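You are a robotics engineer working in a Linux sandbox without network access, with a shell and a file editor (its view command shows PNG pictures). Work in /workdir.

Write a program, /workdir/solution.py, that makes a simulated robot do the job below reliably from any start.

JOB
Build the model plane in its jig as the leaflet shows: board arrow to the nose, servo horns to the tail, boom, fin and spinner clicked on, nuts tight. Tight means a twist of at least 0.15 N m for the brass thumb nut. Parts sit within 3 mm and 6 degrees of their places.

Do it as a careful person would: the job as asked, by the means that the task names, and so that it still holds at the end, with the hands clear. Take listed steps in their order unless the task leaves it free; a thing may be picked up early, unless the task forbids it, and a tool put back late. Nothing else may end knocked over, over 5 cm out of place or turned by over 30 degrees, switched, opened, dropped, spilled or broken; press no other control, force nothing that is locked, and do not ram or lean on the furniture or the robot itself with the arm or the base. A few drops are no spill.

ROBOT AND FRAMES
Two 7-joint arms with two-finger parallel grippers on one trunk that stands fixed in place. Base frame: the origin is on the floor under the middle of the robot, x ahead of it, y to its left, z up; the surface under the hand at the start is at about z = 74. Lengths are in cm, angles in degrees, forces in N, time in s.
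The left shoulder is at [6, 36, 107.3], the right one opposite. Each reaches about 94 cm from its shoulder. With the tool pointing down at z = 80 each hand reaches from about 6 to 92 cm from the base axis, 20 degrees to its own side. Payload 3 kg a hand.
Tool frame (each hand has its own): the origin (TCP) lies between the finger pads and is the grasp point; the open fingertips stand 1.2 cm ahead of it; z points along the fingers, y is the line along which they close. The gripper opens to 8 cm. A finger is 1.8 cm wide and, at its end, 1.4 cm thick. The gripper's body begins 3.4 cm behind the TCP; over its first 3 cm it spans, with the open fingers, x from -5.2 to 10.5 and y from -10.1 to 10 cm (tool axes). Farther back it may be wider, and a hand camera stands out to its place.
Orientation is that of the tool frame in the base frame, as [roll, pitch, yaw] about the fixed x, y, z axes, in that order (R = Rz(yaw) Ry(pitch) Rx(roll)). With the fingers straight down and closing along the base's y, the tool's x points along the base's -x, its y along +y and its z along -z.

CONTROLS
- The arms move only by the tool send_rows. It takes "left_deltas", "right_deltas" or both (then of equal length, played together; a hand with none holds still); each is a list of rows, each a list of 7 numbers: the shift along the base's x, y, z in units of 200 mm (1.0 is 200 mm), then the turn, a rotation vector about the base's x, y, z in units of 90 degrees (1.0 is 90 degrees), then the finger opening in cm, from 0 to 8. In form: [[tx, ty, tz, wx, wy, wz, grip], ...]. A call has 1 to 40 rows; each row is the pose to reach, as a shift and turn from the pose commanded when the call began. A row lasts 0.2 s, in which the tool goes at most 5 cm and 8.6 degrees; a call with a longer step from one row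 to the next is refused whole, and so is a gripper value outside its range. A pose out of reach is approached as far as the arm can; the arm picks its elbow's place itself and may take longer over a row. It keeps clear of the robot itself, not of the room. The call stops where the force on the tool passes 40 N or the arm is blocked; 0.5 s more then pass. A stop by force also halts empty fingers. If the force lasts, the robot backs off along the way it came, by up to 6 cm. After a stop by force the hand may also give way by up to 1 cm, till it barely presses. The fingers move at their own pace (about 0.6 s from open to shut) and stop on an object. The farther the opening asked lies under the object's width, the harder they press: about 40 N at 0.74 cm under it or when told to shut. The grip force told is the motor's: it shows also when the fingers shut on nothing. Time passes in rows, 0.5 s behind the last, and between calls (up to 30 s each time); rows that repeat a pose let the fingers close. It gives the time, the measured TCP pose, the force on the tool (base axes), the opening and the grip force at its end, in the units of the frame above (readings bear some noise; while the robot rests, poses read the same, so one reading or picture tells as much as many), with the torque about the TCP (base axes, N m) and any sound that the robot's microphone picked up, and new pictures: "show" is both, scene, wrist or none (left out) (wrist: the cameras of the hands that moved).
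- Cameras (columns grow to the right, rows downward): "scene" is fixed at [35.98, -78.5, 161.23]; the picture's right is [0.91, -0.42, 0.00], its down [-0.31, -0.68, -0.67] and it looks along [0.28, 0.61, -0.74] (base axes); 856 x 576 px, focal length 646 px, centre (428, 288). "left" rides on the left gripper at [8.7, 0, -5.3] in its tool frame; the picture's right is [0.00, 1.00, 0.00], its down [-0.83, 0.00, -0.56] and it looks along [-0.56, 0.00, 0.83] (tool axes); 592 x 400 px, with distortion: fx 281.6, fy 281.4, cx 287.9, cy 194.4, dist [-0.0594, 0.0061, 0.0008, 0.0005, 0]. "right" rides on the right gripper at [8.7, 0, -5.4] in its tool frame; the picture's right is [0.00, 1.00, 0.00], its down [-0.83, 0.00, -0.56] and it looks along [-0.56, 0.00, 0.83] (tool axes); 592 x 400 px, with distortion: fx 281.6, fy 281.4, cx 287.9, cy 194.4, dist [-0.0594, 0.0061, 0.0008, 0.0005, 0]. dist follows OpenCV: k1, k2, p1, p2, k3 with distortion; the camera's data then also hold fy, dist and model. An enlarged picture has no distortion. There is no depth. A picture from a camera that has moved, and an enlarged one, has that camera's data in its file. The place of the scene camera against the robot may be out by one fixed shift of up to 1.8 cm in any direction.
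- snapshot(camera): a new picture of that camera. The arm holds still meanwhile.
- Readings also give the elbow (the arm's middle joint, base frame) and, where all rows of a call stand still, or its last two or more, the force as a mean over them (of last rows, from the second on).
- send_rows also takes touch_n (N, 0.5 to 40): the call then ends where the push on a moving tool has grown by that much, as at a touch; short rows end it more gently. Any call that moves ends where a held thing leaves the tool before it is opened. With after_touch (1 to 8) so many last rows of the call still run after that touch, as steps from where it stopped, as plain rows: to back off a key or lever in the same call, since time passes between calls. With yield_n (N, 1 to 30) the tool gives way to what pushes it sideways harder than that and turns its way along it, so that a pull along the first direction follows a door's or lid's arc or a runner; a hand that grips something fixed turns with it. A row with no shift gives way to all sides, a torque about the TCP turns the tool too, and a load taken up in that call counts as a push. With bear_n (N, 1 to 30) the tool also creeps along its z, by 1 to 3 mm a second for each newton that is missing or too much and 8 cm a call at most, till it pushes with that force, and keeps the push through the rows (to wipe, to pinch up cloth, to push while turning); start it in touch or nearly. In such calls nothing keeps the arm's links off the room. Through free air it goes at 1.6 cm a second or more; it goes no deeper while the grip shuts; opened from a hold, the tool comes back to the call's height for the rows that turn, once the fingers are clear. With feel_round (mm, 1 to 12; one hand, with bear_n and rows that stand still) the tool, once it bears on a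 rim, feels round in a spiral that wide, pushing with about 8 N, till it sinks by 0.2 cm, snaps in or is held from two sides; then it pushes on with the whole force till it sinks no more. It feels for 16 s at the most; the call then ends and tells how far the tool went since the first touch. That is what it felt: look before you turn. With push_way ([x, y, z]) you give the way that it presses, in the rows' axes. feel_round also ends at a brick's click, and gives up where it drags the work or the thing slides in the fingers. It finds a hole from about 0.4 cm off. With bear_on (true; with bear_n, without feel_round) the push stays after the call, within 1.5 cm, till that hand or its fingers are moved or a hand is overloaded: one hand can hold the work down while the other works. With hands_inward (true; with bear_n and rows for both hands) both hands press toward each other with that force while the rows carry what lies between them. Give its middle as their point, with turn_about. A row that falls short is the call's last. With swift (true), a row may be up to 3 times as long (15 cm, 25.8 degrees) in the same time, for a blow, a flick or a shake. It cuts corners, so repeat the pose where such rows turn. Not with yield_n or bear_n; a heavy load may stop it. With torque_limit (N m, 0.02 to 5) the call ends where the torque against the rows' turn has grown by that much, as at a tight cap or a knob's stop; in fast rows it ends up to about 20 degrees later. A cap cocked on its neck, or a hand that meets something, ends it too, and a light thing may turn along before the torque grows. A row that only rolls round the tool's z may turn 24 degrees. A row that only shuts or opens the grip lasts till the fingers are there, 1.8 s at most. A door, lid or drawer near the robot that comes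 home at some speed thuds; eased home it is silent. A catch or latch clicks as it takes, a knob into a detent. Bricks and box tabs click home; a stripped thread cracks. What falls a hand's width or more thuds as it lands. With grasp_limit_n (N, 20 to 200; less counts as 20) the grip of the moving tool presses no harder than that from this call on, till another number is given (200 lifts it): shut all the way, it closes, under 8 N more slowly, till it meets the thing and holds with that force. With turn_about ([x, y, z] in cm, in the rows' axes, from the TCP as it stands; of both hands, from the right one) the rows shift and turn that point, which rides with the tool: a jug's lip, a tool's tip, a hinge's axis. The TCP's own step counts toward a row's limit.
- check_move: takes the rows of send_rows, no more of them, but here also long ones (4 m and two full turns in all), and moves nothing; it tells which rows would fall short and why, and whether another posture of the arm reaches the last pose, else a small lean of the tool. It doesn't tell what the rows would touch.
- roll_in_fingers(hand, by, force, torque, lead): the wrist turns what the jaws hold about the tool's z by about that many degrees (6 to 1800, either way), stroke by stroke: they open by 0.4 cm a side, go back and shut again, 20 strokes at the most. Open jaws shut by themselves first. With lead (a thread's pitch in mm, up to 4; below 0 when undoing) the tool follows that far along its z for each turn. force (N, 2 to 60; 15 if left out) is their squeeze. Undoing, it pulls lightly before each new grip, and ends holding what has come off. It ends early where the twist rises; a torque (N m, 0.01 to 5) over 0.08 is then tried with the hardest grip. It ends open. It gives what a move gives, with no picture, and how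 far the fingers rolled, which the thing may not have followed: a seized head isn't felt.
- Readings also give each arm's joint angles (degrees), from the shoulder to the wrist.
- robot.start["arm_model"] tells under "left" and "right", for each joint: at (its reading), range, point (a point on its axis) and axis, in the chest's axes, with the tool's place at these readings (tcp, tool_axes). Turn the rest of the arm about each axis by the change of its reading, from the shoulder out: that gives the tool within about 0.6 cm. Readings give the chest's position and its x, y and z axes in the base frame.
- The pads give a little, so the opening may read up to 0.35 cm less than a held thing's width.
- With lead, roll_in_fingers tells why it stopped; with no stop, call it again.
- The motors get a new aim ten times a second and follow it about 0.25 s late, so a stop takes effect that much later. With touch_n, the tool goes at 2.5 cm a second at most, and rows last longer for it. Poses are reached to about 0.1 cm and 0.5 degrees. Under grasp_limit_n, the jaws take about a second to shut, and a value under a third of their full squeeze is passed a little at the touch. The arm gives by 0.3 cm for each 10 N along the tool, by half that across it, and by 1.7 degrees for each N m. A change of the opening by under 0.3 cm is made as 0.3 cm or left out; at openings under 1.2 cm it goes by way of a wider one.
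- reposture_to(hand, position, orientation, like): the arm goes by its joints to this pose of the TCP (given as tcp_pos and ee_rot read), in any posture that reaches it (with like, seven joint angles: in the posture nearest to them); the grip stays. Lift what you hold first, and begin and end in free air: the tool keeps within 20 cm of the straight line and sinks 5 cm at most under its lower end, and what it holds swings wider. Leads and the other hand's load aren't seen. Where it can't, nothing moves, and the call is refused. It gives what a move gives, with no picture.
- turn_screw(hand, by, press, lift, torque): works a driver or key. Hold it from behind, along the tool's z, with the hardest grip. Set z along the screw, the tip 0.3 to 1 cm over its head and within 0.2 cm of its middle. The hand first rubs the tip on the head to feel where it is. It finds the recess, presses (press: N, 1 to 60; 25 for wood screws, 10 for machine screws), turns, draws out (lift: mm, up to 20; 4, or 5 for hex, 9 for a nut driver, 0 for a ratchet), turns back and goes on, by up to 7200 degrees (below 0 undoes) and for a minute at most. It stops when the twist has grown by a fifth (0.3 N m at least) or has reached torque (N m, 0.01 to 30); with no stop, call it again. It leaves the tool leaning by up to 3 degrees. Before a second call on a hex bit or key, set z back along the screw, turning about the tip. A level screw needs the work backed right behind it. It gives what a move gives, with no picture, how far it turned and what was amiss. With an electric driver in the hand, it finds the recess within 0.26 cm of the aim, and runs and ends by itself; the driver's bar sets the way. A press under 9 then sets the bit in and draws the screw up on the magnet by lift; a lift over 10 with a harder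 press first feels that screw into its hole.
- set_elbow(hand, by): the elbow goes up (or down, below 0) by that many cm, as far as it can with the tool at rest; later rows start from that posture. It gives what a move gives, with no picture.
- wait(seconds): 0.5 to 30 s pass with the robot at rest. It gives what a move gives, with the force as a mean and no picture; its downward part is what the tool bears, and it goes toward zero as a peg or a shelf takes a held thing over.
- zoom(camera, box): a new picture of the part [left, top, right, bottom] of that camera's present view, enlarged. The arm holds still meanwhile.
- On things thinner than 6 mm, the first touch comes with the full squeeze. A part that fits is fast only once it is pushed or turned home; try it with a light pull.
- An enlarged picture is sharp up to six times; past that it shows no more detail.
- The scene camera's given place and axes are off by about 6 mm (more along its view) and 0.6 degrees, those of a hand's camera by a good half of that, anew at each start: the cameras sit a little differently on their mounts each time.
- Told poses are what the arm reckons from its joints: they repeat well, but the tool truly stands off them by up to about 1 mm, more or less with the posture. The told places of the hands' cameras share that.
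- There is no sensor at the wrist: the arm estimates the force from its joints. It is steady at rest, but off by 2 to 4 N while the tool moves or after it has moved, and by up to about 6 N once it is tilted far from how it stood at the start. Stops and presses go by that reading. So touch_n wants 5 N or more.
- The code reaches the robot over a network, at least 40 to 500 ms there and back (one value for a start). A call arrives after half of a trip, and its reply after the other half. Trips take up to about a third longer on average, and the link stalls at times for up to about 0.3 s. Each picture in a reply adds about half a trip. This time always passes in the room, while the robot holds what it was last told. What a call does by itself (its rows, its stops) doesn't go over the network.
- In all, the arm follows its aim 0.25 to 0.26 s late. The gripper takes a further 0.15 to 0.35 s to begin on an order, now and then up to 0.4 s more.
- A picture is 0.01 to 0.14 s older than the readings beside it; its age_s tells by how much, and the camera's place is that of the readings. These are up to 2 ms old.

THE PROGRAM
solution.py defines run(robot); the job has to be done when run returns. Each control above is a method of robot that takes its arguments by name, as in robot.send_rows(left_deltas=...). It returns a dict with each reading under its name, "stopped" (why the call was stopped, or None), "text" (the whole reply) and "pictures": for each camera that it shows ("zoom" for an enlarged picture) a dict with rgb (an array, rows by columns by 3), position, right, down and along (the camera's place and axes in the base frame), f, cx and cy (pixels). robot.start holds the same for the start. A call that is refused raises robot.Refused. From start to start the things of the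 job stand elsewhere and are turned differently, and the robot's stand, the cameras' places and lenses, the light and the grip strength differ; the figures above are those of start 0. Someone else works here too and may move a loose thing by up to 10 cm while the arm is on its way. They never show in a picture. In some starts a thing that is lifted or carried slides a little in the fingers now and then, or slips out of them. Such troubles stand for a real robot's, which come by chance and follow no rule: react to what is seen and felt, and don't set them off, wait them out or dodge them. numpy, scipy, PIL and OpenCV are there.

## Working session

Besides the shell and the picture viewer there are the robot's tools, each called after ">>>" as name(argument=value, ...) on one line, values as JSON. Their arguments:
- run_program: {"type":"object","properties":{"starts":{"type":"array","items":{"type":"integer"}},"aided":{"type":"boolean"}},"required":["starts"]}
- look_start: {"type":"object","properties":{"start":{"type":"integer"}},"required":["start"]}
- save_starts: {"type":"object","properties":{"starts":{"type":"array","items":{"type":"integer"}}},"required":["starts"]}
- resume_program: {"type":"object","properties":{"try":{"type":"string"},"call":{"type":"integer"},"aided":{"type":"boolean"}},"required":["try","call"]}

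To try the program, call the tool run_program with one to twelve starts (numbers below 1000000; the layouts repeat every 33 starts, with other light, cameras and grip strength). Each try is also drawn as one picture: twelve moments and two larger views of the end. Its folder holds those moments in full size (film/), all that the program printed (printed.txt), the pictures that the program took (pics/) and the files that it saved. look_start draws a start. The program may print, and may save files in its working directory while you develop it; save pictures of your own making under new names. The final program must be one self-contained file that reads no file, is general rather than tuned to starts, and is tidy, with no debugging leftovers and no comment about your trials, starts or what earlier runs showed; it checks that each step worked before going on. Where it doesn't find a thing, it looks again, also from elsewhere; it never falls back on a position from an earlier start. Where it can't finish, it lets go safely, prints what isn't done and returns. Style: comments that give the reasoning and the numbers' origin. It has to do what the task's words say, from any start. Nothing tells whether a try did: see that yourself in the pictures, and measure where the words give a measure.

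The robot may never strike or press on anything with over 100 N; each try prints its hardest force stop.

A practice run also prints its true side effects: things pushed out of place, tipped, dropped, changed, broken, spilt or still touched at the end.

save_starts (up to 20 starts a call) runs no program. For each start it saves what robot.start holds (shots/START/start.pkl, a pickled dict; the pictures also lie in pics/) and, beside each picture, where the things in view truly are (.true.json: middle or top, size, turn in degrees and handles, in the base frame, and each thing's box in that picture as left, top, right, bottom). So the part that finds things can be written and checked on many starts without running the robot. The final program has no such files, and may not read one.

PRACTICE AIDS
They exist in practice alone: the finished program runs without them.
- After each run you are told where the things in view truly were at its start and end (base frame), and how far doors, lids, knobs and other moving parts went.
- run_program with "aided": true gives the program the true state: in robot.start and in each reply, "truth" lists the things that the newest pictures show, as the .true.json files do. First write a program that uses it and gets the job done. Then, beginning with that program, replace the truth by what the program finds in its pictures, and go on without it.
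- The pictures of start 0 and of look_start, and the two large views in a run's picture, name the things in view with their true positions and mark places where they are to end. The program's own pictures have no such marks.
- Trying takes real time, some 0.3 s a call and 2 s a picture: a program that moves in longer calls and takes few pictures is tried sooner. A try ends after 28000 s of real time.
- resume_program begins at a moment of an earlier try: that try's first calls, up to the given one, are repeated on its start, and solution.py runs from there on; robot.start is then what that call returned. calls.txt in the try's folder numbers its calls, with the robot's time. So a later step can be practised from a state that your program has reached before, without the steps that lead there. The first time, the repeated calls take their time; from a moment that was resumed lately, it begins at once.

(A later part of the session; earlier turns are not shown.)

```bash
cd /workdir && cat dev/k8.py dev/k9.py dev/k5.py dev/k7.py dev/sims.sh dev/surveys.txt
```

```text
"evidence of all candidate places on recorded surveys"
exec(open('/workdir/dev/k5.py').read().split("for r in sys.argv")[0])
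for r in sys.argv[1:]:
    b,first,P=survey_of(r); S=pickle.load(open(rundir(r)+'/state.pkl','rb')); b.plane,b.leaflet=S['plane'],S['leaflet']
    for a,(e,c) in zip(b.arms,S['cams']): a.camera.error,a.camera.cast=e,c
    rows=[]
    def log(*a):
        f=sys._getframe(1).f_locals; fit=f['places'][-1][1]; share=[s for x,s in f['fits'] if x is fit][0]
        rows.append((r,f['kind'].name,f['most'],share,fit.support,fit.count,apply(fit.T,f['kind'].shape.middle),b.obstacles().gap(f['kind'].shape,fit.T)))
    b.log=log; b.locate(b.parts,P); pickle.dump(rows,open(rundir(r)+'/rows.pkl','wb'))
exec(open('/workdir/dev/lib.py').read())
T=[];F=[]
for r in open('/workdir/dev/surveys.txt').read().split():
    S=pickle.load(open(rundir(r)+'/state.pkl','rb')); true=[(k.name,apply(P,k.shape.middle)) for k,P in zip(KIT,S['parts']) if P is not None]
    if r=='032_start48': true=[t for t in true if t[0]!='spinner']+[('spinner',np.array([54.8,-48.3,75]))]
    if r=='032_start50': true=[t for t in true if t[0]!='propeller']+[('propeller',np.array([86.3,36.8,74.5]))]
    for row in pickle.load(open(rundir(r)+'/rows.pkl','rb')):
        (T if any(n==row[1] and np.linalg.norm((m-row[6])[:2])<1.5 for n,m in true) else F).append(row)
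f=lambda x:'%s %s m%.2f sh%.2f su%.2f n%d g%.1f'%(x[0][-7:],x[1][:8],*x[2:6],x[7])
print(len(T),len(F)); print('weak true:'); [print('  ',f(x)) for x in sorted(T,key=lambda x:x[2])[:14]]
print('low support:'); [print('  ',f(x)) for x in sorted(T,key=lambda x:x[4])[:6]]
print('strong false:'); [print('  ',f(x)) for x in sorted(F,key=lambda x:-x[4]-x[2]) if x[4]>.4 and x[7]>-.4][:25]
"locate on recorded surveys against the truth of save_starts; rewrites state.pkl"
exec(open('/workdir/dev/lib.py').read())
import re
NAME={'servo':'tail servo','receiver':'purple receiver','battery':'yellow battery','spacer':'blue spacer','board':'controller board','boom':'tail boom','tailplane':'cardboard tailplane','fin':'cardboard fin','bridge':'wing bridge','thumb nut':'brass thumb nut','motor':'red motor','propeller':'small propeller'}
def truth(n):
    out={}
    for f in glob.glob(f'/workdir/shots/{n%33}/pics/*.true.json'):
        d=json.load(open(f)); d=d['things'] if isinstance(d,dict) else d
        for t in d:
            m=[v for k,v in t.items() if k=='centre']
            if m: out[t['name'],tuple(m[0])]=t
    return out
for r in sys.argv[1:]:
    t0=time.time(); b,first,P=survey_of(r); lines=[]; b.log=lambda *a:lines.append(' '.join(map(str,a))); b.plane=b.find_jig(first); b.calibrate(P); b.leaflet=b.find_leaflet(P); b.locate(b.parts,P)
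    tr=truth(int(r.split('start')[1])); bad=[]
    for p in b.parts:
        if p.T is None: bad.append(p.kind.name+' MISSING'); continue
        c=[np.array(m) for (n,m) in tr if n==NAME.get(p.kind.name,p.kind.name) or p.kind.name in n]; m=apply(p.T,p.shape.middle)
        d=min([np.linalg.norm((x-m)[:2]) for x in c],default=-1)
        if d>.6 and (len(c)>=sum(q.kind is p.kind for q in b.parts)): bad.append('%s %.1f'%(p.kind.name,d))
    print(r,'%.0fs'%(time.time()-t0),bad,flush=True); open(rundir(r)+'/locate.txt','w').write('\n'.join(lines))
    pickle.dump(dict(plane=b.plane,leaflet=b.leaflet,cams=[(a.camera.error,a.camera.cast) for a in b.arms],parts=[p.T for p in b.parts]),open(rundir(r)+'/state.pkl','wb'))
"crops of the survey round a base-frame point"
exec(open('/workdir/dev/lib.py').read())
r=sys.argv[1]; b,first,P=survey_of(r); S=pickle.load(open(rundir(r)+'/state.pkl','rb'))
for a,(e,c) in zip(b.arms,S['cams']): a.camera.error,a.camera.cast=e,c
ims=[]
for pt in sys.argv[2:]:
    pt=np.array(eval(pt),float); k=0
    for p in sorted(P,key=lambda p:-p.scale(pt)):
        uv=p.project(pt)
        if p.inside(uv,-5) and k<4:
            k+=1; ims.append(cv2.resize(cv2.getRectSubPix(p.rgb,(70,70),tuple(map(float,uv))),None,fx=3,fy=3,interpolation=cv2.INTER_CUBIC))
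mont(ims,8,'a',1)
#!/bin/bash
cd /workdir; printf "%s\n" "$@" | xargs -P2 -I{} python -c "
import sys; sys.argv=['x']; exec(open('/workdir/dev/g2.py').read()); sim('{}')" 2>&1 | cut -c1-400
017_start0
018_start3
030_start34
031_start35
031_start37
031_start38
031_start39
031_start40
031_start41
031_start42
031_start43
031_start45
031_start77
032_start46
032_start47
032_start48
032_start49
032_start50
032_start51
032_start52
032_start53
032_start54
032_start55
```

```bash
cd /workdir && cat src/d_find.py src/d_kinds.py
```

```text
# ----------------------------------------------------------------------------------------------
# Finding things by their colours.
# ----------------------------------------------------------------------------------------------

class View:
    """A picture's colours, with the pixels struck out that known things cover."""

    def __init__(self, picture, known):
        self.picture = picture
        self.hidden = picture.covered([*known, *picture.hand], 2)
        self.paints = np.array(list(picture.paints(self.hidden).values()))

    def strike(self, shape, T):
        self.hidden |= self.picture.covered([(shape, T)], 2)

    def sample(self, paint, points):
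        """How well the pixels at these points agree with the paints of these numbers, and whether they are in view."""
        T = self.picture.T.astype(points.dtype)
        uv = self.picture.pixels((points - T[:3, 3]) @ T[:3, :3])
        inside = self.picture.inside(uv)
        u, v = np.where(inside, np.moveaxis(uv, -1, 0) + 0.5, 0).astype(int)
        seen = inside & ~self.hidden[v, u]
        return seen * self.paints[paint, v, u] / np.float32(255), seen

    def blobs(self, paint, z, area):
        """The patches of that paint, taken to lie at height z: how unlike the area (cm2) each is, and its middle."""
        mask = (self.paints[list(PAINTS).index(paint)] > 127) & ~self.hidden
        _, _, stats, centres = cv2.connectedComponentsWithStats(mask.astype(np.uint8))
        points = self.picture.on_level(centres[1:], z)
        depth = np.maximum(apply(inv(self.picture.T), points)[:, 2], 1)
        unlike = np.abs(np.log(stats[1:, cv2.CC_STAT_AREA] * (depth / self.picture.f) ** 2 / area))
        return [blob for blob in zip(unlike, points) if blob[0] < 2.3]


class Pattern:
    """Coloured spots on a shape in one way of lying, to be laid over views.  It is anchored at the middle of its
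    `key` paint, or of the patch on one `side` where that paint shows as two."""

    def __init__(self, shape, rest, key, spots=350, side=0):
        area = sum(solid.hull.area for solid in shape.solids)
        points, normals, paints = shape.surface(np.sqrt(area / spots))
        sky = apply(inv(rest), [*ring(0, 0, 40, 28, 6), (0, 0, 50)])
        open_sky = np.mean([~shape.hides(eye, points + 0.02 * normals) for eye in sky], 0)
        points, normals = apply(rest, points), normals @ rest[:3, :3].T
        keep = np.array([paint in PAINTS for paint in paints]) & (open_sky > 0.2)
        self.points, self.normals = points[keep], normals[keep]
        self.paint = np.array([list(PAINTS).index(paint) for paint in paints[keep]])
        # Open faces show their paint best, and a small patch of another paint tells more than its size.
        self.weight = open_sky[keep] ** 2
        self.weight /= np.sqrt(np.bincount(self.paint, self.weight))[self.paint]
        self.weight /= self.weight.sum()
        keyed = (paints[keep] == key) * (np.clip(self.normals[:, 2], 0, 1) + 0.1) * open_sky[keep] \
            * (side * self.points[:, 1] >= 0)
        self.shape, self.rest, self.key, self.shows = shape, rest, key, keyed.any()
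        if self.shows:
            self.anchor, self.area = keyed @ self.points / keyed.sum(), keyed.sum() * area / spots

    def placed(self, x, y, z, yaw):
        return shift(x, y, z) @ turn(Z, np.degrees(yaw)) @ shift(*-self.anchor[:2]) @ self.rest

    def agreement(self, views, trials, z):
        """For rows of (x, y, yaw): the weight of the spots that show their paint, and of those that show at all."""
        R = spin(Z, trials[:, 2]).astype(np.float32)
        points = (self.points - (*self.anchor[:2], -z)).astype(np.float32) @ R.swapaxes(1, 2)
        points[..., :2] += trials[:, None, :2]
        normals = self.normals.astype(np.float32) @ R.swapaxes(1, 2)
        right, seen = np.zeros((2, len(trials)))
        for view in views:
            facing = (normals @ unit(view.picture.eye - points.mean(1)).astype(np.float32)[..., None])[..., 0]
            weight = self.weight * np.maximum(facing, 0)
            agree, shows = view.sample(self.paint, points)
            right += np.sum(weight * agree, 1)
            seen += np.sum(weight * shows, 1)
        return right, seen

    def search(self, views, seed, z, yaws):
        """The best places near the seed, each turned another way: (merit, share of the spots that agree, pose)."""
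        at = np.r_[seed[:2], z + self.anchor[2]]
        views = [v for v in views if v.picture.inside(v.picture.project(at), -40)]
        trials = np.c_[np.tile(seed[:2], (len(yaws), 1)), yaws]
        right, seen = self.agreement(views, trials, z)
        merit = right - 0.5 * seen
        peaks = np.flatnonzero((merit >= np.roll(merit, 1)) & (merit >= np.roll(merit, -1)) & (right > 0.3 * seen))
        steps = np.array(list(itertools.product((0, -1, 1), repeat=3)), float)
        radius = np.linalg.norm(self.points - self.anchor, axis=1).max()
        found = []
        for best in trials[peaks[np.argsort(-merit[peaks])[:3]]]:
            for step in min(0.25 * radius, 1.2) * np.array([1, 1, 0.7, 0.5, 0.3, 0.2, 0.1]):
                near = best + steps * (step, step, step / radius)
                right, seen = self.agreement(views, near, z)
                i = np.argmax(right - 0.5 * seen)
                best = near[i]
            found.append((right[i] - 0.5 * seen[i], right[i] / (seen[i] + 0.03), self.placed(*best[:2], z, best[2])))
        return found


def candidates(patterns, views, z, allowed):
    """Places on the level z where one of the patterns fits the views, best first."""
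    found = []
    for pattern in patterns:
        seeds = []
        blobs = [blob for view in views for blob in view.blobs(pattern.key, z + pattern.anchor[2], pattern.area)]
        for _, point in sorted(blobs, key=lambda blob: blob[0]):
            if allowed(point) and all(np.linalg.norm(point - seed) > 0.5 + 0.2 * pattern.shape.radius for seed in seeds):
                seeds.append(point)
        for seed in seeds[:12]:
            found += pattern.search(views, seed, z, np.radians(np.arange(0, 360, 10)))
    return sorted(found, key=lambda f: -f[0])


# ----------------------------------------------------------------------------------------------
# The parts: how each can lie, where it can be held, and where it goes.
# ----------------------------------------------------------------------------------------------

def spins(count):
    return [turn(Z, 360 * k / count) for k in range(count)]


def site(axis, x, y, z, cost=0.0):
    """Two opposite faces (or lines, on a round body) for the pads: those of this box across that axis.
    The cost marks a poorer hold, such as one far from where the part is pushed home."""
    return axis, np.array([x, y, z], float), cost


class Kind:
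    """`rests` are the ways it lies on the table as turns about x and y, the `usual` first ones being those of a
    part that was laid out rather than dropped.  `alike` are the turns that leave it looking the same."""

    def __init__(self, name, shape, keys, rests, sites, alike=1, usual=1, halves=(0,)):
        self.name, self.shape, self.keys, self.sites, self.usual = name, shape, keys.split(), sites, usual
        self.alike, self.round, self.halves = spins(alike), alike > 4, halves
        # Cardboard buckles under the jaws' full force; 20 N is the least that they can be limited to.
        self.squeeze = 20 if any(solid.paint == "card" for solid in shape.solids) else 200
        turns = [turn(X, a) @ turn(Y, b) for a, b in rests]
        self.rests = [shift(0, 0, -apply(R, shape.points)[:, 2].min()) @ R for R in turns]

    def same(self, A, B, cm, degrees):
        """Whether two poses of it agree that well."""
        slant = np.degrees(np.arccos(np.clip(A[:3, 2] @ B[:3, 2], -1, 1)))
        return np.linalg.norm(apply(A, self.shape.middle) - apply(B, self.shape.middle)) < cm \
            and (slant if self.round else min(angle_between(A @ S, B) for S in self.alike)) < degrees

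    def nearest(self, T, to):
        """Of the poses that look like T, the one that is turned most like `to`."""
        return min((T @ S for S in self.alike), key=lambda A: angle_between(A, to))

    def levelled(self, T):
        """The same pose, but of a round part on its side with its y axis level."""
        if self.round and abs(T[2, 2]) < 0.7:
            return T @ turn(Z, np.degrees(np.arctan2(-T[2, 1], -T[2, 0])))
        return T

    def grounded(self, T, z):
        """The pose raised or lowered to rest on the level z."""
        return shift(0, 0, z - apply(T, self.shape.points)[:, 2].min()) @ T

    def settled(self, T, z):
        """The pose that it comes to when let go on the level z."""
        ups = np.array([S[:3, :3] @ rest[2, :3] for rest in self.rests for S in self.alike]) @ T[:3, :3].T
        middle = apply(T, self.shape.middle)
        rock = pose(rotation(np.cross(ups[ups[:, 2].argmax()], Z)), middle) @ shift(*-middle)
        return self.levelled(self.grounded(rock @ T, z))

    @cached_property
    def grips(self):
        """Half a turn brings a round part's grips onto those with the fingers swapped."""
        grips = []
        for site, sign in itertools.product(self.sites, SIDES[self.round:]):
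            y, z, x = np.roll(np.eye(3), -site[0], 0)
            square = pose(np.c_[sign * x, sign * y, z], site[1].mean(1))
            grips += [Grip(self.shape, site, square @ turn(Y, angle)) for angle in range(0, 360, 10)]
        return grips

    def pinches(self, up):
        """Grips from about `up` (in its own frame), along its faces and at any slant that the jaws can make good;
        the squarest come first."""
        skews = (0,) if self.round and abs(up[2]) > 0.7 else range(-45, 46, 15)
        slants = [(turn(Z, skew) @ turn(X, roll) @ turn(Y, pitch), (skew / 25) ** 2 + (roll / 15) ** 2 + (pitch / 50) ** 2)
                  for skew, roll, pitch in itertools.product(skews, range(-20, 21, 10), range(-30, 51, 10))]
        found = []
        for site, sign in itertools.product(self.sites, SIDES[self.round:]):
            y = sign * np.eye(3)[site[0]]
            if abs(y @ up) < 0.25:
                x = unit(np.cross(up, y))
                room = max(np.abs(x) @ np.ptp(site[1], axis=1) - 1.2, 0)
                for along in np.linspace(-room / 2, room / 2, 1 + int(np.ceil(room / 1.5))):
                    square = pose(np.c_[x, y, np.cross(x, y)], site[1].mean(1) + along * x)
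                    found += [(cost + site[2] / 3 + abs(along) / 8, site, square @ slant) for slant, cost in slants]
        return (Grip(self.shape, site, T) for _, site, T in sorted(found, key=lambda f: f[0]))

    @cached_property
    def patterns(self):
        """For each rest, by the first of the key paints that shows in it."""
        return [[next(p for p in (Pattern(self.shape, rest, key, side=side) for key in self.keys) if p.shows)
                 for side in self.halves] for rest in self.rests]


UP, OVER, LEFT, RIGHT, FRONT, BACK = (0, 0), (180, 0), (90, 0), (-90, 0), (0, 90), (0, -90)

SERVO = Kind("servo", servo_shape(), "white", [UP, LEFT, RIGHT],
             [site(1, (-1.4, 1.4), (-0.65, 0.65), (0, 2.6)), site(0, (-1.95, 1.95), (-0.64, 0.64), (1.85, 2.05), 1)])
RECEIVER = Kind("receiver", receiver_shape(), "purple", [UP, LEFT, FRONT],
                [site(1, (-0.95, 0.95), (-2, 2), (0.15, 1.65)), site(0, (-1.1, 1.1), (-1.85, 1.85), (0.15, 1.65))], 2)
BATTERY = Kind("battery", battery_shape(), "yellow", [UP, OVER, LEFT],
               [site(1, (-2.85, 2.85), (-1.5, 1.5), (0.25, 1.95)), site(0, (-3.1, 3.1), (-1.25, 1.25), (0.25, 1.95), 1)], 2)
SPACER = Kind("spacer", spacer_shape(), "blue", [UP, FRONT], [site(1, (0, 0), (-0.6, 0.6), (0.05, 1.25))], 24)
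BOARD = Kind("board", board_shape(), "mint", [UP, OVER],
             [site(1, (-1.1, 1.1), (-2.5, 2.5), (0, 1.1)),
              *[site(0, (-1.1, 1.1), (y - 0.25, y + 0.25), (0.16, 1.1), 2) for y in (-2.25, 2.25)]])
BOOM = Kind("boom", boom_shape(), "orange", [UP, LEFT, RIGHT],
            [site(1, (-2, 2), (-1, 1), (0, 2)), site(2, (-2, 2), (-1, 1), (0, 2), 2),
             *[site(axis, (x - 2.3, x + 2.3), (-0.7, 0.7), (0, 1.4), 1) for axis in (1, 2) for x in (-4.4, -9)],
             site(1, (-15.8, -11.4), (-1, 1), (0, 1.4), 2), site(0, (-15.05, -12.15), (0, 0), (1.4, 3.65), 2)], usual=3)
TAILPLANE = Kind("tailplane", tailplane_shape(), "card", [UP, OVER],
                 [site(1, (-2.2, 2.2), (-0.8, 0.8), (0.3, 1.2)), site(0, (-2.2, 2.2), (-0.8, 0.8), (0.3, 1.2), 0.5)],
                 halves=SIDES)
FIN = Kind("fin", fin_shape(), "card", [(96.4, 0), (-96.4, 0), UP],
           [site(0, (-2.2, 2.2), (-0.9, 0.9), (0, 1.4)), site(1, (-2.2, 2.2), (-0.9, 0.9), (0, 1.4)),
            site(2, (-2.2, 2.2), (-0.9, -0.3), (0, 1.4), 2), site(2, (-2.2, 2.2), (0.3, 0.9), (0, 1.4), 2)], usual=2)
WINGS = [Kind(f"{paint}-tipped wing", wing_shape(s, paint), paint + " card", [UP, (180 + 12 * s, 0)],
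              [site(1, (-2.4, 2.4), (-0.9, 0.9), (0.3, 3)), site(0, (-2.4, 2.4), (-0.9, 0.9), (0.3, 3), 0.3)])
         for s, paint in ((1, "red"), (-1, "green"))]
BRIDGE = Kind("bridge", bridge_shape(), "orange", [UP],
              [site(0, (-1.3, 1.3), (y - 2, y + 2), (0, 0.79), abs(y) / 3) for y in (0, 4.7)], 2)
NUT = Kind("thumb nut", nut_shape(), "brass", [UP, OVER, FRONT], [site(1, (0, 0), (-1.2, 1.2), (0.4, 1.25))], 24)
MOTOR = Kind("motor", motor_shape(), "red", [UP, (0, 101.7)], [site(1, (0, 0), (-1.4, 1.4), (0.4, 2.82))], 4)
PROPELLER = Kind("propeller", propeller_shape(), "black", [UP], [site(1, (0, 0), (-0.75, 0.75), (0, 1))], 2)
SPINNER = Kind("spinner", spinner_shape(), "white", [(0, 97), UP], [site(1, (0, 0), (-1.1, 1.1), (0, 1.16))], 24, usual=2)

# Large and distinct parts are looked for first, so that their pixels can't be taken for a smaller one's.
KIT = [*WINGS, TAILPLANE, FIN, BOOM, BRIDGE, BATTERY, PROPELLER, MOTOR, BOARD, RECEIVER, *[NUT] * 2, *[SPACER] * 4,
       *[SERVO] * 2, SPINNER]


class Part:
    """One piece of the kit.  T is its pose (None while unknown), `in_hand` its pose in the tool that holds it.
    `pushes` counts how often it was let go in its place without being home."""

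    def __init__(self, kind):
        self.kind, self.shape = kind, kind.shape
        self.T, self.in_hand, self.last_seen, self.pushes, self.mounted = None, None, None, 0, False

    def lose(self, near):
        self.T, self.in_hand, self.last_seen, self.pushes = None, None, near, 0


class Step:
    """One part's place, as a pose in the frame of what it goes on: an earlier step's part, or else the fuselage.

    It comes in against `out` (in that frame) and is guided over the last `lead` cm.  `fix` is how it is made fast.
    """

    def __init__(self, kind, place, lead, on=None, out=Z, fix=None):
        self.kind, self.place, self.lead, self.on, self.out, self.fix = kind, place, lead, on, np.array(out), fix
        self.part = None


def leaflet_steps():
    """The steps in the leaflet's order.  Heights are sums of the parts' own; leads are those of pegs and pockets."""
    boom = Step(BOOM, shift(-15.21, 0, PAD_TOP), 1.63, fix="click")
    motor = Step(MOTOR, shift(13.09, 0, SHAFT_Z) @ turn(Y, 90), 3.1)
    return [*[Step(SERVO, shift(-5.8, 1.7 * s, FLOOR), 1.0) for s in SIDES],
            Step(RECEIVER, shift(-10.4, 0, FLOOR), 0.6), Step(BATTERY, shift(9.2, 0, FLOOR), 0.8),
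            *[Step(SPACER, shift(1.8 * s, 1.8 * t, FLOOR), 2.4) for s in SIDES for t in SIDES],
            Step(BOARD, shift(0, 0, FLOOR + 1.3), 1.1), boom,
            Step(TAILPLANE, shift(-13.6, 0, 1.4), 2.4, boom), Step(FIN, shift(-13.6, 0, 2.6), 1.2, boom, fix="click"),
            *[Step(wing, shift(2.8, 5.5 * s, PAD_TOP), 4.84) for wing, s in zip(WINGS, (1, -1))],
            Step(BRIDGE, shift(4.0, 0, PAD_TOP + 3.0), 1.84),
            *[Step(NUT, shift(4.0, 5.5 * s, PAD_TOP + 3.79), 1.05, fix="thread") for s in SIDES], motor,
            Step(PROPELLER, shift(0, 0, 3.35), 2.13, motor), Step(SPINNER, shift(0, 0, 4.35), 1.13, motor, fix="click")]
```

```bash
cd /workdir && cat src/j_job.py
```

```text
# ----------------------------------------------------------------------------------------------
# The job: taking parts, setting them down or in place, and checking each of these.
# ----------------------------------------------------------------------------------------------

class Job(Planner):
    def take_stock(self):
        """Finds the jig, the leaflet and the parts, and how the cameras truly sit."""
        self.plane = self.find_jig([Picture(self.robot.start["pictures"][arm.side], arm.camera, fingers(arm.tool, arm.gap))
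                                    for arm in self.arms])
        # Nothing on the bench is higher than the leaflet's 25 cm, so these moves need no map.
        for x, y, z in ((46, 24, 112), (38, 26, 122), (56, 28, 116)):
            if self.plane is None:
                for arm, s in zip(self.arms, (1, -1)):
                    T = shift(x, s * y, z) @ DOWN
                    arm.swing_to(arm.chain.posture(T)[0], T)
                self.plane = self.find_jig([arm.picture() for arm in self.arms])
        if self.plane is None:
            raise Trouble("the jig wasn't found")
        pictures = []
        for round in range(3):
            pictures += self.survey(round)
            if self.calibrate(pictures):
                self.leaflet = self.find_leaflet(pictures)
                self.locate([part for part in self.parts if part.T is None], pictures, dropped=round > 0)
                if self.leaflet is not None and all(part.T is not None for part in self.parts):
                    return
        if self.leaflet is None:
            raise Trouble("the fuselage and the leaflet didn't both show clearly")

    def views(self, arm, part, T, near):
        """Pictures of a part in the pose T: a close one round the point `near`, and a whole one if the part is large."""
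        if part.shape.radius < 4:
            return [arm.picture(apply(T, part.shape.middle), part.shape.radius + 0.3)]
        return [arm.picture(near, 3.0), arm.picture()]

    def search(self, part):
        """Looks for a part that isn't where it was thought to be: round where it was last, then all over the table."""
        if part.last_seen is not None:
            near, pictures = np.r_[part.last_seen[:2], self.plane[2, 3]], []
            arm = min(self.arms, key=lambda arm: np.linalg.norm(arm.chain.shoulder - near))
            self.park(self.other(arm))
            arm.jaws(8)
            for angle in (0, 70, -70):
                side = apply(turn(Z, angle), unit((arm.chain.shoulder - near) * (1, 1, 0)))
                if self.look_from(arm, near + 28 * Z + 10 * side, near, side):
                    pictures.append(arm.picture())
                    if len(pictures) > 1 and self.locate([part], pictures, dropped=True):
                        return
        if not any(self.locate([part], self.survey(round), dropped=True) for round in range(3)):
            raise Failure(f"the {part.kind.name} wasn't found")

    def sight(self, arm, part, move, T, slack):
        """The pose of a part that is about to be taken, from a close look; it was thought to be T."""
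        site = move.site
        fit = self.settle(part, T, self.views(arm, part, T, apply(T, site)), slack)
        self.log("  sight", f"{fit.support:.2f}/{fit.count}", fit.moved[:3], np.degrees(fit.moved[3:]))
        if fit.support < 0.45:
            part.lose(apply(T, part.shape.middle))
            raise Trouble("it isn't where it was")
        if part.kind.round and abs(T[2, 2]) > 0.7:
            # A round part shows no turn about its axis.
            fit.T = shift(*(apply(fit.T, site) - apply(T, site))) @ T
        part.T = part.kind.grounded(part.kind.nearest(fit.T, T), apply(T, part.shape.points)[:, 2].min())
        if not part.kind.same(part.T, T, 0.8 * slack, 10 * slack):
            raise Trouble("it has moved a little")
        return part.T

    def close_in(self, arm, tool):
        arm.go(tool @ shift(0, 0, -3.0))
        left = np.linalg.norm(arm.feel(tool, 8, 0.4))
        if left > 0.25:
            raise Trouble(f"the hand touched something {left:.1f} cm early")

    def approach(self, part, move):
        """Brings the open hand to a part.  As that may be moved meanwhile, it is looked at again on the way."""
        arm = move.arm
        self.park(self.other(arm))
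        self.travel(arm, *move.hover)
        arm.jaws(move.opening)
        T = self.sight(arm, part, move, move.source, 0.5)
        if isinstance(move, Push):
            T = shift(*apply(T, move.site) - apply(move.source, move.site)) @ move.source
        if min(self.obstacles(part).hand_gaps(T @ move.hold, move.opening)) < -0.1:
            raise Trouble("it lies a little otherwise, and leaves no room for that grip")
        self.close_in(arm, T @ move.hold)

    def take(self, part, move):
        """Grips a part, after a last look just before the jaws shut."""
        arm, site = move.arm, move.site
        self.approach(part, move)
        self.sight(arm, part, move, part.T, 0.35)
        arm.shut(20 if move.grip.askew else part.kind.squeeze)
        self.log("  shut", "gap %.2f of %.2f" % (arm.gap, move.grip.width), arm.reply[arm.side + "_grasp_force"])
        # The pads give by up to 0.35 cm, and a round part sinks into their grooves.
        if not move.grip.thickness - 0.55 < arm.gap < move.grip.width + 0.15:
            raise Trouble(f"the jaws shut to {arm.gap:.1f} cm, not {move.grip.thickness:.1f} cm")
        # Shutting centres the part between the pads and turns its faces square to them.
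        off = apply(inv(arm.tool) @ part.T, site) - apply(inv(move.hold), site)
        part.in_hand = shift(*off * (1, 0, 1)) @ inv(move.hold)

    def check_hold(self, arm, part, pictures):
        """Measures how the part sits in the fingers.  It can slide along the pads and turn about their normal."""
        T, others = arm.tool @ part.in_hand, self.things(part)
        firm = Fit(part.shape, T, pictures, (0.07, 0.06, 0.07, 0.7, 1.0, 0.7), 0.25, arm.tool, arm.tool[:3, 3], others)
        slid = Fit(part.shape, T, pictures, (0.5, 0.06, 0.5, 1.0, 10, 1.0), 1.0, arm.tool, arm.tool[:3, 3], others)
        fit = slid if slid.support > firm.support + 0.06 else firm
        self.log("  hold", f"{firm.support:.2f} {slid.support:.2f}/{firm.count}", firm.moved[:3], np.degrees(firm.moved[3:]), slid.moved[:3], np.degrees(slid.moved[3:]))
        if fit.support < 0.4:
            raise Trouble("it doesn't show in the fingers as it should")
        part.in_hand = inv(arm.tool) @ fit.T

    def base_seen(self, step, pictures, part_pose):
        """How far off these pictures show what the step's part goes on: this takes out the arm's own error."""
        base, where = step.on and step.on.part, self.target(step)[0][:3, 3]
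        shape, T = (base.shape, base.T) if base else (FUSELAGE, self.plane)
        others = [thing for thing in self.things(step.part, base) if thing[0] is not shape] + [(step.kind.shape, part_pose)]
        fit = Fit(shape, T, pictures, (0.12, 0.12, 0.1, *[0.7 if base else 0.2] * 3), 0.3, pivot=where, others=others)
        self.log("  base", f"{fit.support:.2f}/{fit.count}", fit.moved[:3], np.degrees(fit.moved[3:]), np.sqrt(np.diag(fit.covariance))[:3] * 10)
        return fit.T @ inv(T) if fit.support > 0.35 else np.eye(4)

    def let_go(self, arm, part, opening):
        part.T, part.in_hand = arm.tool @ part.in_hand, None
        arm.jaws(opening)
        arm.go(arm.aim @ shift(0, 0, -HOVER / 2), 0.6)

    def set_down(self, part, move, T):
        """Sets the held part down on the table, in about the pose T."""
        arm = move.arm
        self.travel(arm, shift(0, 0, 3) @ T @ move.hold, part=part)
        self.check_hold(arm, part, self.views(arm, part, arm.tool @ part.in_hand, arm.tool[:3, 3]))
        tool = part.kind.grounded(T @ move.hold @ part.in_hand, self.plane[2, 3] + 0.04) @ inv(part.in_hand)
        arm.go(shift(0, 0, 0.8) @ tool, 1.0)
        left = arm.feel(tool)
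        self.log("  down", left)
        self.let_go(arm, part, move.release)
        part.T = part.kind.settled(part.T, self.plane[2, 3])

    def draw_out(self, part, move):
        """Draws the held part along and lets it go.  How it lies then is left to a new look."""
        arm = move.arm
        arm.go(shift(0, 0, move.LIFT) @ arm.aim)
        left = arm.feel(move.goal @ inv(move.source) @ arm.aim, 8, 0.6)
        self.log("  drawn", left)
        arm.feel(shift(0, 0, -move.LIFT) @ arm.aim)
        self.let_go(arm, part, move.release)
        self.park(arm)
        part.lose(apply(part.T, part.shape.middle))

    def shove(self, part, push, stick=None):
        """Pushes a part along, gently, with the finger or stick that stands behind it.  It is left to a new look."""
        arm, start = push.arm, push.arm.aim
        left = arm.feel(push.goal @ inv(push.source) @ start, 8, 0.6)
        self.log("  pushed", left)
        part.T = arm.aim @ inv(start) @ part.T
        try:
            arm.go(shift(*-0.4 * push.way) @ arm.aim, 0.4)
            arm.go(arm.aim @ shift(0, 0, -HOVER / 2), 0.6)
            self.travel(arm, arm.parking, arm.parked, stick)
        finally:
            part.lose(apply(part.T, part.shape.middle))

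    def rake(self, arm, stick, part):
        """Pushes a part out of its corner with the long part that was just taken."""
        self.travel(arm, arm.parking, arm.parked, stick)
        self.check_hold(arm, stick, self.views(arm, stick, arm.tool @ stick.in_hand, arm.tool[:3, 3]))
        push = self.push(part, [arm], 0.05, (stick.shape, stick.in_hand))
        if push:
            self.log(part.kind.name, "rake", describe(push))
            self.travel(arm, *push.hover, part=stick)
            self.close_in(arm, push.source @ push.hold)
            self.shove(part, push, stick)

    def insert(self, step, move):
        """Brings the held part onto its pegs or into its pocket, aiming by pictures that show both."""
        arm, part = move.arm, step.part
        seat, out = self.target(step)
        self.travel(arm, *move.above, part=part)
        for attempt in range(3):
            pictures = self.views(arm, part, arm.tool @ part.in_hand, arm.tool[:3, 3])
            pictures += [arm.picture(seat[:3, 3] + step.lead / 2 * out, 4.5)] if len(pictures) < 2 else []
            self.check_hold(arm, part, pictures)
            goal = self.base_seen(step, pictures, arm.tool @ part.in_hand) @ move.goal
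            tool, way = goal @ inv(part.in_hand), np.linalg.norm(move.put.out) - 1
            arm.go(shift(*(way + 0.4) * out) @ tool, 0.4)
            left = -arm.feel(tool) @ out
            self.log("  in", "left %.2f of %.2f" % (left, way), arm.force, (arm.reply["stopped"] or "")[:60], arm.clicked)
            if left > 0.15 and step.fix != "thread":
                arm.bear(-out, 12, **({"feel_round": 3} if left > way - 0.45 else {}))
                left = (arm.tool - tool)[:3, 3] @ out
                self.log("  on", "left %.2f" % left, apply(inv(tool), arm.tool[:3, 3]), arm.force, arm.clicked, said(arm))
            # A nut sinks 0.4 cm over the stud's tip before it meets the thread.
            if left < way - (0.25 if step.fix == "thread" else 0.45):
                return
            arm.go(shift(*(way + 1) * out) @ tool, 0.5)
        raise Trouble("it doesn't go in")

    def press(self, arm, step):
        """Pushes the held part home; one that has to click, harder each time till it does."""
        for newtons in (14, 22, 30) if step.fix == "click" else (8,):
            if not arm.clicked:
                arm.bear(-self.target(step)[1], newtons)
                self.log("  press", newtons, arm.tool[:3, 3], arm.force, said(arm))

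    def tighten(self, arm):
        """Runs a nut down its 1 mm thread.  0.25 N m leaves room for the wrist's error over the 0.15 asked for."""
        for _ in range(6):
            reply = arm.call("roll_in_fingers", hand=arm.side, by=1800, force=15, torque=0.25, lead=1.0)
            arm.aim, arm.opening = arm.tool, arm.gap
            self.log("  roll", arm.tool[:3, 3], arm.gap, said(arm))
            if reply["stopped"]:
                return "torque asked" in reply["stopped"]
        return False

    def check_seat(self, arm, step):
        """Looks at the part in its place, and returns how far out it stands along its way in."""
        part, (seat, out) = step.part, self.target(step)
        pictures = self.views(arm, part, part.T, seat[:3, 3])
        pictures += [arm.picture(seat[:3, 3], 4.5)] if len(pictures) < 2 else []
        drift = self.base_seen(step, pictures, part.T)
        seat = drift @ part.kind.nearest(seat, part.T)
        axes = pose(np.c_[unit(np.cross(self.plane[:3, 1], out)), self.plane[:3, 1], out], (0, 0, 0))
        others = [(shape, drift @ T) for shape, T in self.things(part)]
        fit = Fit(part.shape, seat, pictures, (0.06, 0.06, 0.4, 1.5, 1.5, 1.5), 0.7, axes, seat[:3, 3], others)
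        self.log("  seat", f"{fit.support:.2f}/{fit.count}", fit.moved[:3], np.degrees(fit.moved[3:]))
        if fit.support < 0.4:
            part.lose(seat[:3, 3])
            raise Trouble("it doesn't show in its place")
        part.T = inv(drift) @ fit.T
        return fit.moved[2]

    def mount(self, step, move):
        """Puts the held part in its place, or pushes it on there, and checks that it is home and fast."""
        arm, part = move.arm, step.part
        arm.clicked = False
        if not part.pushes:
            self.insert(step, move)
        if step.fix == "thread":
            fast = self.tighten(arm)
        else:
            if part.pushes or step.fix == "click" and not move.put.short:
                self.press(arm, step)
            fast = arm.clicked and step.fix == "click"
        part.pushes += 1
        self.let_go(arm, part, move.release)
        proud = self.check_seat(arm, step)
        # The task allows 0.3 cm; a picture tells the depth to about 0.1.
        if fast and proud > 0.4:
            raise Failure(f"the {part.kind.name} is stuck {proud:.1f} cm short of its place")
        part.mounted = fast or step.fix is None and proud < 0.22

    def carry_out(self, part, move):
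        """Makes a move and returns whether it went well.  If not, it gets to a state that the job can go on from."""
        self.log(part.kind.name, "mount" if move.put.step else "stick" if move.put.errand else type(move).__name__.lower(), describe(move))
        try:
            if isinstance(move, Push):
                self.approach(part, move)
                self.shove(part, move)
            else:
                self.take(part, move)
                if move.put.step:
                    self.mount(move.put.step, move)
                elif isinstance(move, Drag):
                    self.draw_out(part, move)
                else:
                    if move.put.errand:
                        part.T = move.goal
                        self.rake(move.arm, part, move.put.errand)
                    self.set_down(part, move, move.goal)
            self.checkpoint()
            return True
        except Trouble as trouble:
            print(f"{part.kind.name}: {trouble}")
            self.log("  TROUBLE", trouble)
            self.troubles += 1
            self.recover(part, move)
            self.checkpoint()
            return False

    def free(self, step, waiting):
        """Does something for a part that the hand can't get at: moves a neighbour away, or else pushes it with the
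        boom or the bridge, or else with a finger that has very little room.  Returns whether there was a way."""
        part = step.part
        for blocker in self.blockers(step, waiting):
            self.log(step.kind.name, "blocked by", blocker.kind.name)
            self.advance(blocker, False, (*waiting, step))
            return True
        arms = sorted(self.arms, key=lambda arm: np.linalg.norm(arm.chain.shoulder - part.T[:3, 3]))
        sticks = [other for kind in (BOOM, BRIDGE) for other in self.parts if other.kind is kind and other is not part and not other.mounted]
        for arm, stick in itertools.product(arms, sticks):
            for _ in range(4):
                if stick.T is None:
                    self.search(stick)
                move = self.stick_move(stick, arm, part)
                went = move and self.carry_out(stick, move)
                if part.T is None:
                    return True
                if not move or went and move.put.errand:
                    break
        push = self.push(part, arms, 0.12)
        if push:
            self.carry_out(part, push)
        return bool(push)

    def advance(self, step, mounting, waiting=()):
        """Mounts the step's part or, ahead of its turn, sees to it that it can be mounted then.
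        If other steps are `waiting` for the room that the part takes up, it only goes out of their way."""
        part = step.part
        for _ in range(14):
            for lost in [other for other in self.parts if other.T is None]:
                self.search(lost)
            if not (mounting or waiting or self.endangered(step)):
                return
            # What doesn't go home when it is pushed on twice is taken out and put in anew.
            move = part.pushes in (1, 2) and self.second_grip(step)
            if not move:
                part.pushes = 0
                move = mounting and self.plan(step) or self.clearing(step)
            if not move:
                if not self.free(step, waiting):
                    raise Failure(f"the {part.kind.name} lies where no hand can take it")
            elif self.carry_out(part, move) and (part.mounted or waiting):
                return
        raise Failure(f"the {part.kind.name} gave trouble time after time")

    def recover(self, part, move):
        """After a trouble: a part that is still held goes back to the table, and a lost one is looked for."""
        arm = move.arm
        if part.in_hand is None:
            arm.jaws(move.opening)
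            if np.linalg.norm((arm.tool - move.source @ move.hold)[:3, 3]) < HOVER - 1:
                arm.go(move.hover[0], 0.8)
            return
        if arm.gap > 0.5:
            try:
                T, table = move.source, self.plane[2, 3]
                if apply(T, part.shape.points)[:, 2].min() > table + 0.3:
                    T = part.kind.grounded(shift(*self.spots(part, self.obstacles(part))[0] - apply(T, part.shape.middle)) @ T, table)
                part.pushes = 0
                return self.set_down(part, move, T)
            except Trouble:
                if arm.gap > 0.5:
                    raise
        part.lose(arm.tool[:3, 3])

    def build(self):
        for k, step in enumerate(self.steps):
            if not step.part.mounted:
                # From the boom on, the plane overhangs the table: first clear away what would be caught under it.
                for later in self.steps[k + 1:] if step.kind is BOOM else ():
                    self.advance(later, False)
                    self.checkpoint()
                self.advance(step, True)

    def finish(self):
        for arm in self.arms:
            self.park(arm)

    def checkpoint(self):
        pass
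```

```bash
cd /workdir && python dev/k9.py
```

```text
461 166
weak true:
   start35 spinner m0.15 sh0.88 su0.83 n9 g2.5
   start35 spinner m0.18 sh0.90 su0.85 n8 g2.5
   start42 spinner m0.18 sh0.87 su0.56 n20 g2.5
   start55 battery m0.19 sh0.78 su0.68 n102 g2.5
   start50 servo m0.19 sh0.79 su0.51 n182 g2.5
   start51 battery m0.19 sh0.87 su0.86 n107 g2.5
   start45 spinner m0.20 sh0.63 su0.78 n143 g2.5
   start54 motor m0.20 sh0.64 su0.77 n365 g2.5
   start39 servo m0.22 sh0.74 su0.60 n267 g2.5
   start38 servo m0.22 sh0.73 su0.63 n224 g2.2
   start53 servo m0.23 sh0.77 su0.61 n233 g2.5
   start48 servo m0.23 sh0.75 su0.65 n232 g2.3
   start53 battery m0.23 sh0.90 su0.89 n125 g2.5
   start51 servo m0.24 sh0.72 su0.62 n295 g2.5
low support:
   start50 servo m0.19 sh0.79 su0.51 n182 g2.5
   start34 receiver m0.80 sh0.92 su0.54 n156 g2.5
   start42 spinner m0.18 sh0.87 su0.56 n20 g2.5
   start46 servo m0.72 sh0.72 su0.56 n666 g2.1
   _start3 receiver m0.92 sh0.95 su0.57 n154 g2.5
   start39 receiver m0.87 sh0.92 su0.57 n146 g2.5
strong false:
   start41 boom m1.32 sh0.80 su0.42 n1032 g0.6
   start35 tailplan m0.84 sh0.79 su0.47 n703 g-0.1
   start40 boom m0.91 sh0.74 su0.40 n941 g-0.1
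   start35 spinner m0.53 sh0.68 su0.61 n110 g2.5
   start50 propelle m0.11 sh0.74 su0.88 n72 g-0.3
   start48 boom m0.48 sh0.62 su0.47 n1027 g2.5
   start39 spinner m0.10 sh0.74 su0.82 n9 g2.5
   start47 boom m0.49 sh0.65 su0.41 n783 g-0.0
   start39 spinner m0.06 sh0.68 su0.83 n10 g2.5
   start48 spinner m0.05 sh0.73 su0.80 n9 g2.5
   start52 spinner m0.42 sh0.81 su0.41 n120 g0.9
   start48 propelle m0.18 sh0.71 su0.64 n100 g2.5
   start52 spinner m0.14 sh0.80 su0.65 n24 g2.5
   start38 propelle m0.18 sh0.76 su0.60 n115 g2.5
   start41 spinner m0.13 sh0.82 su0.64 n10 g2.5
   start49 propelle m0.23 sh0.81 su0.52 n126 g2.5
   _start3 propelle m0.16 sh0.80 su0.55 n87 g2.5
   start53 propelle m0.16 sh0.79 su0.55 n107 g2.5
   start77 propelle m0.17 sh0.72 su0.53 n172 g2.5
   start42 propelle m0.08 sh0.75 su0.60 n85 g-0.2
   start46 propelle m0.16 sh0.87 su0.53 n79 g2.5
   start55 propelle m0.13 sh0.71 su0.55 n131 g2.5
   start54 spinner m0.03 sh0.61 su0.65 n13 g2.5
   start77 propelle m0.21 sh0.80 su0.45 n121 g2.5
   start37 propelle m0.16 sh0.88 su0.50 n89 g2.5
   start40 propelle m0.06 sh0.60 su0.58 n112 g2.5
   start42 propelle m0.10 sh0.72 su0.55 n108 g2.5
   start53 propelle m0.16 sh0.65 su0.47 n196 g2.5
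   start46 battery m0.14 sh0.72 su0.48 n117 g2.5
   start55 propelle m0.18 sh0.85 su0.44 n109 g2.5
   start37 propelle m0.17 sh0.78 su0.45 n58 g2.5
   start48 propelle m0.11 sh0.78 su0.49 n54 g2.5
   start42 spinner m0.10 sh0.56 su0.50 n144 g2.5
   start35 propelle m0.18 sh0.75 su0.41 n213 g-0.2
   start54 propelle m0.10 sh0.76 su0.46 n204 g-0.2
   start43 propelle m0.11 sh0.77 su0.41 n147 g-0.3
   start49 propelle m0.07 sh0.67 su0.43 n204 g-0.2
   start38 propelle m0.05 sh0.67 su0.44 n142 g-0.2
```

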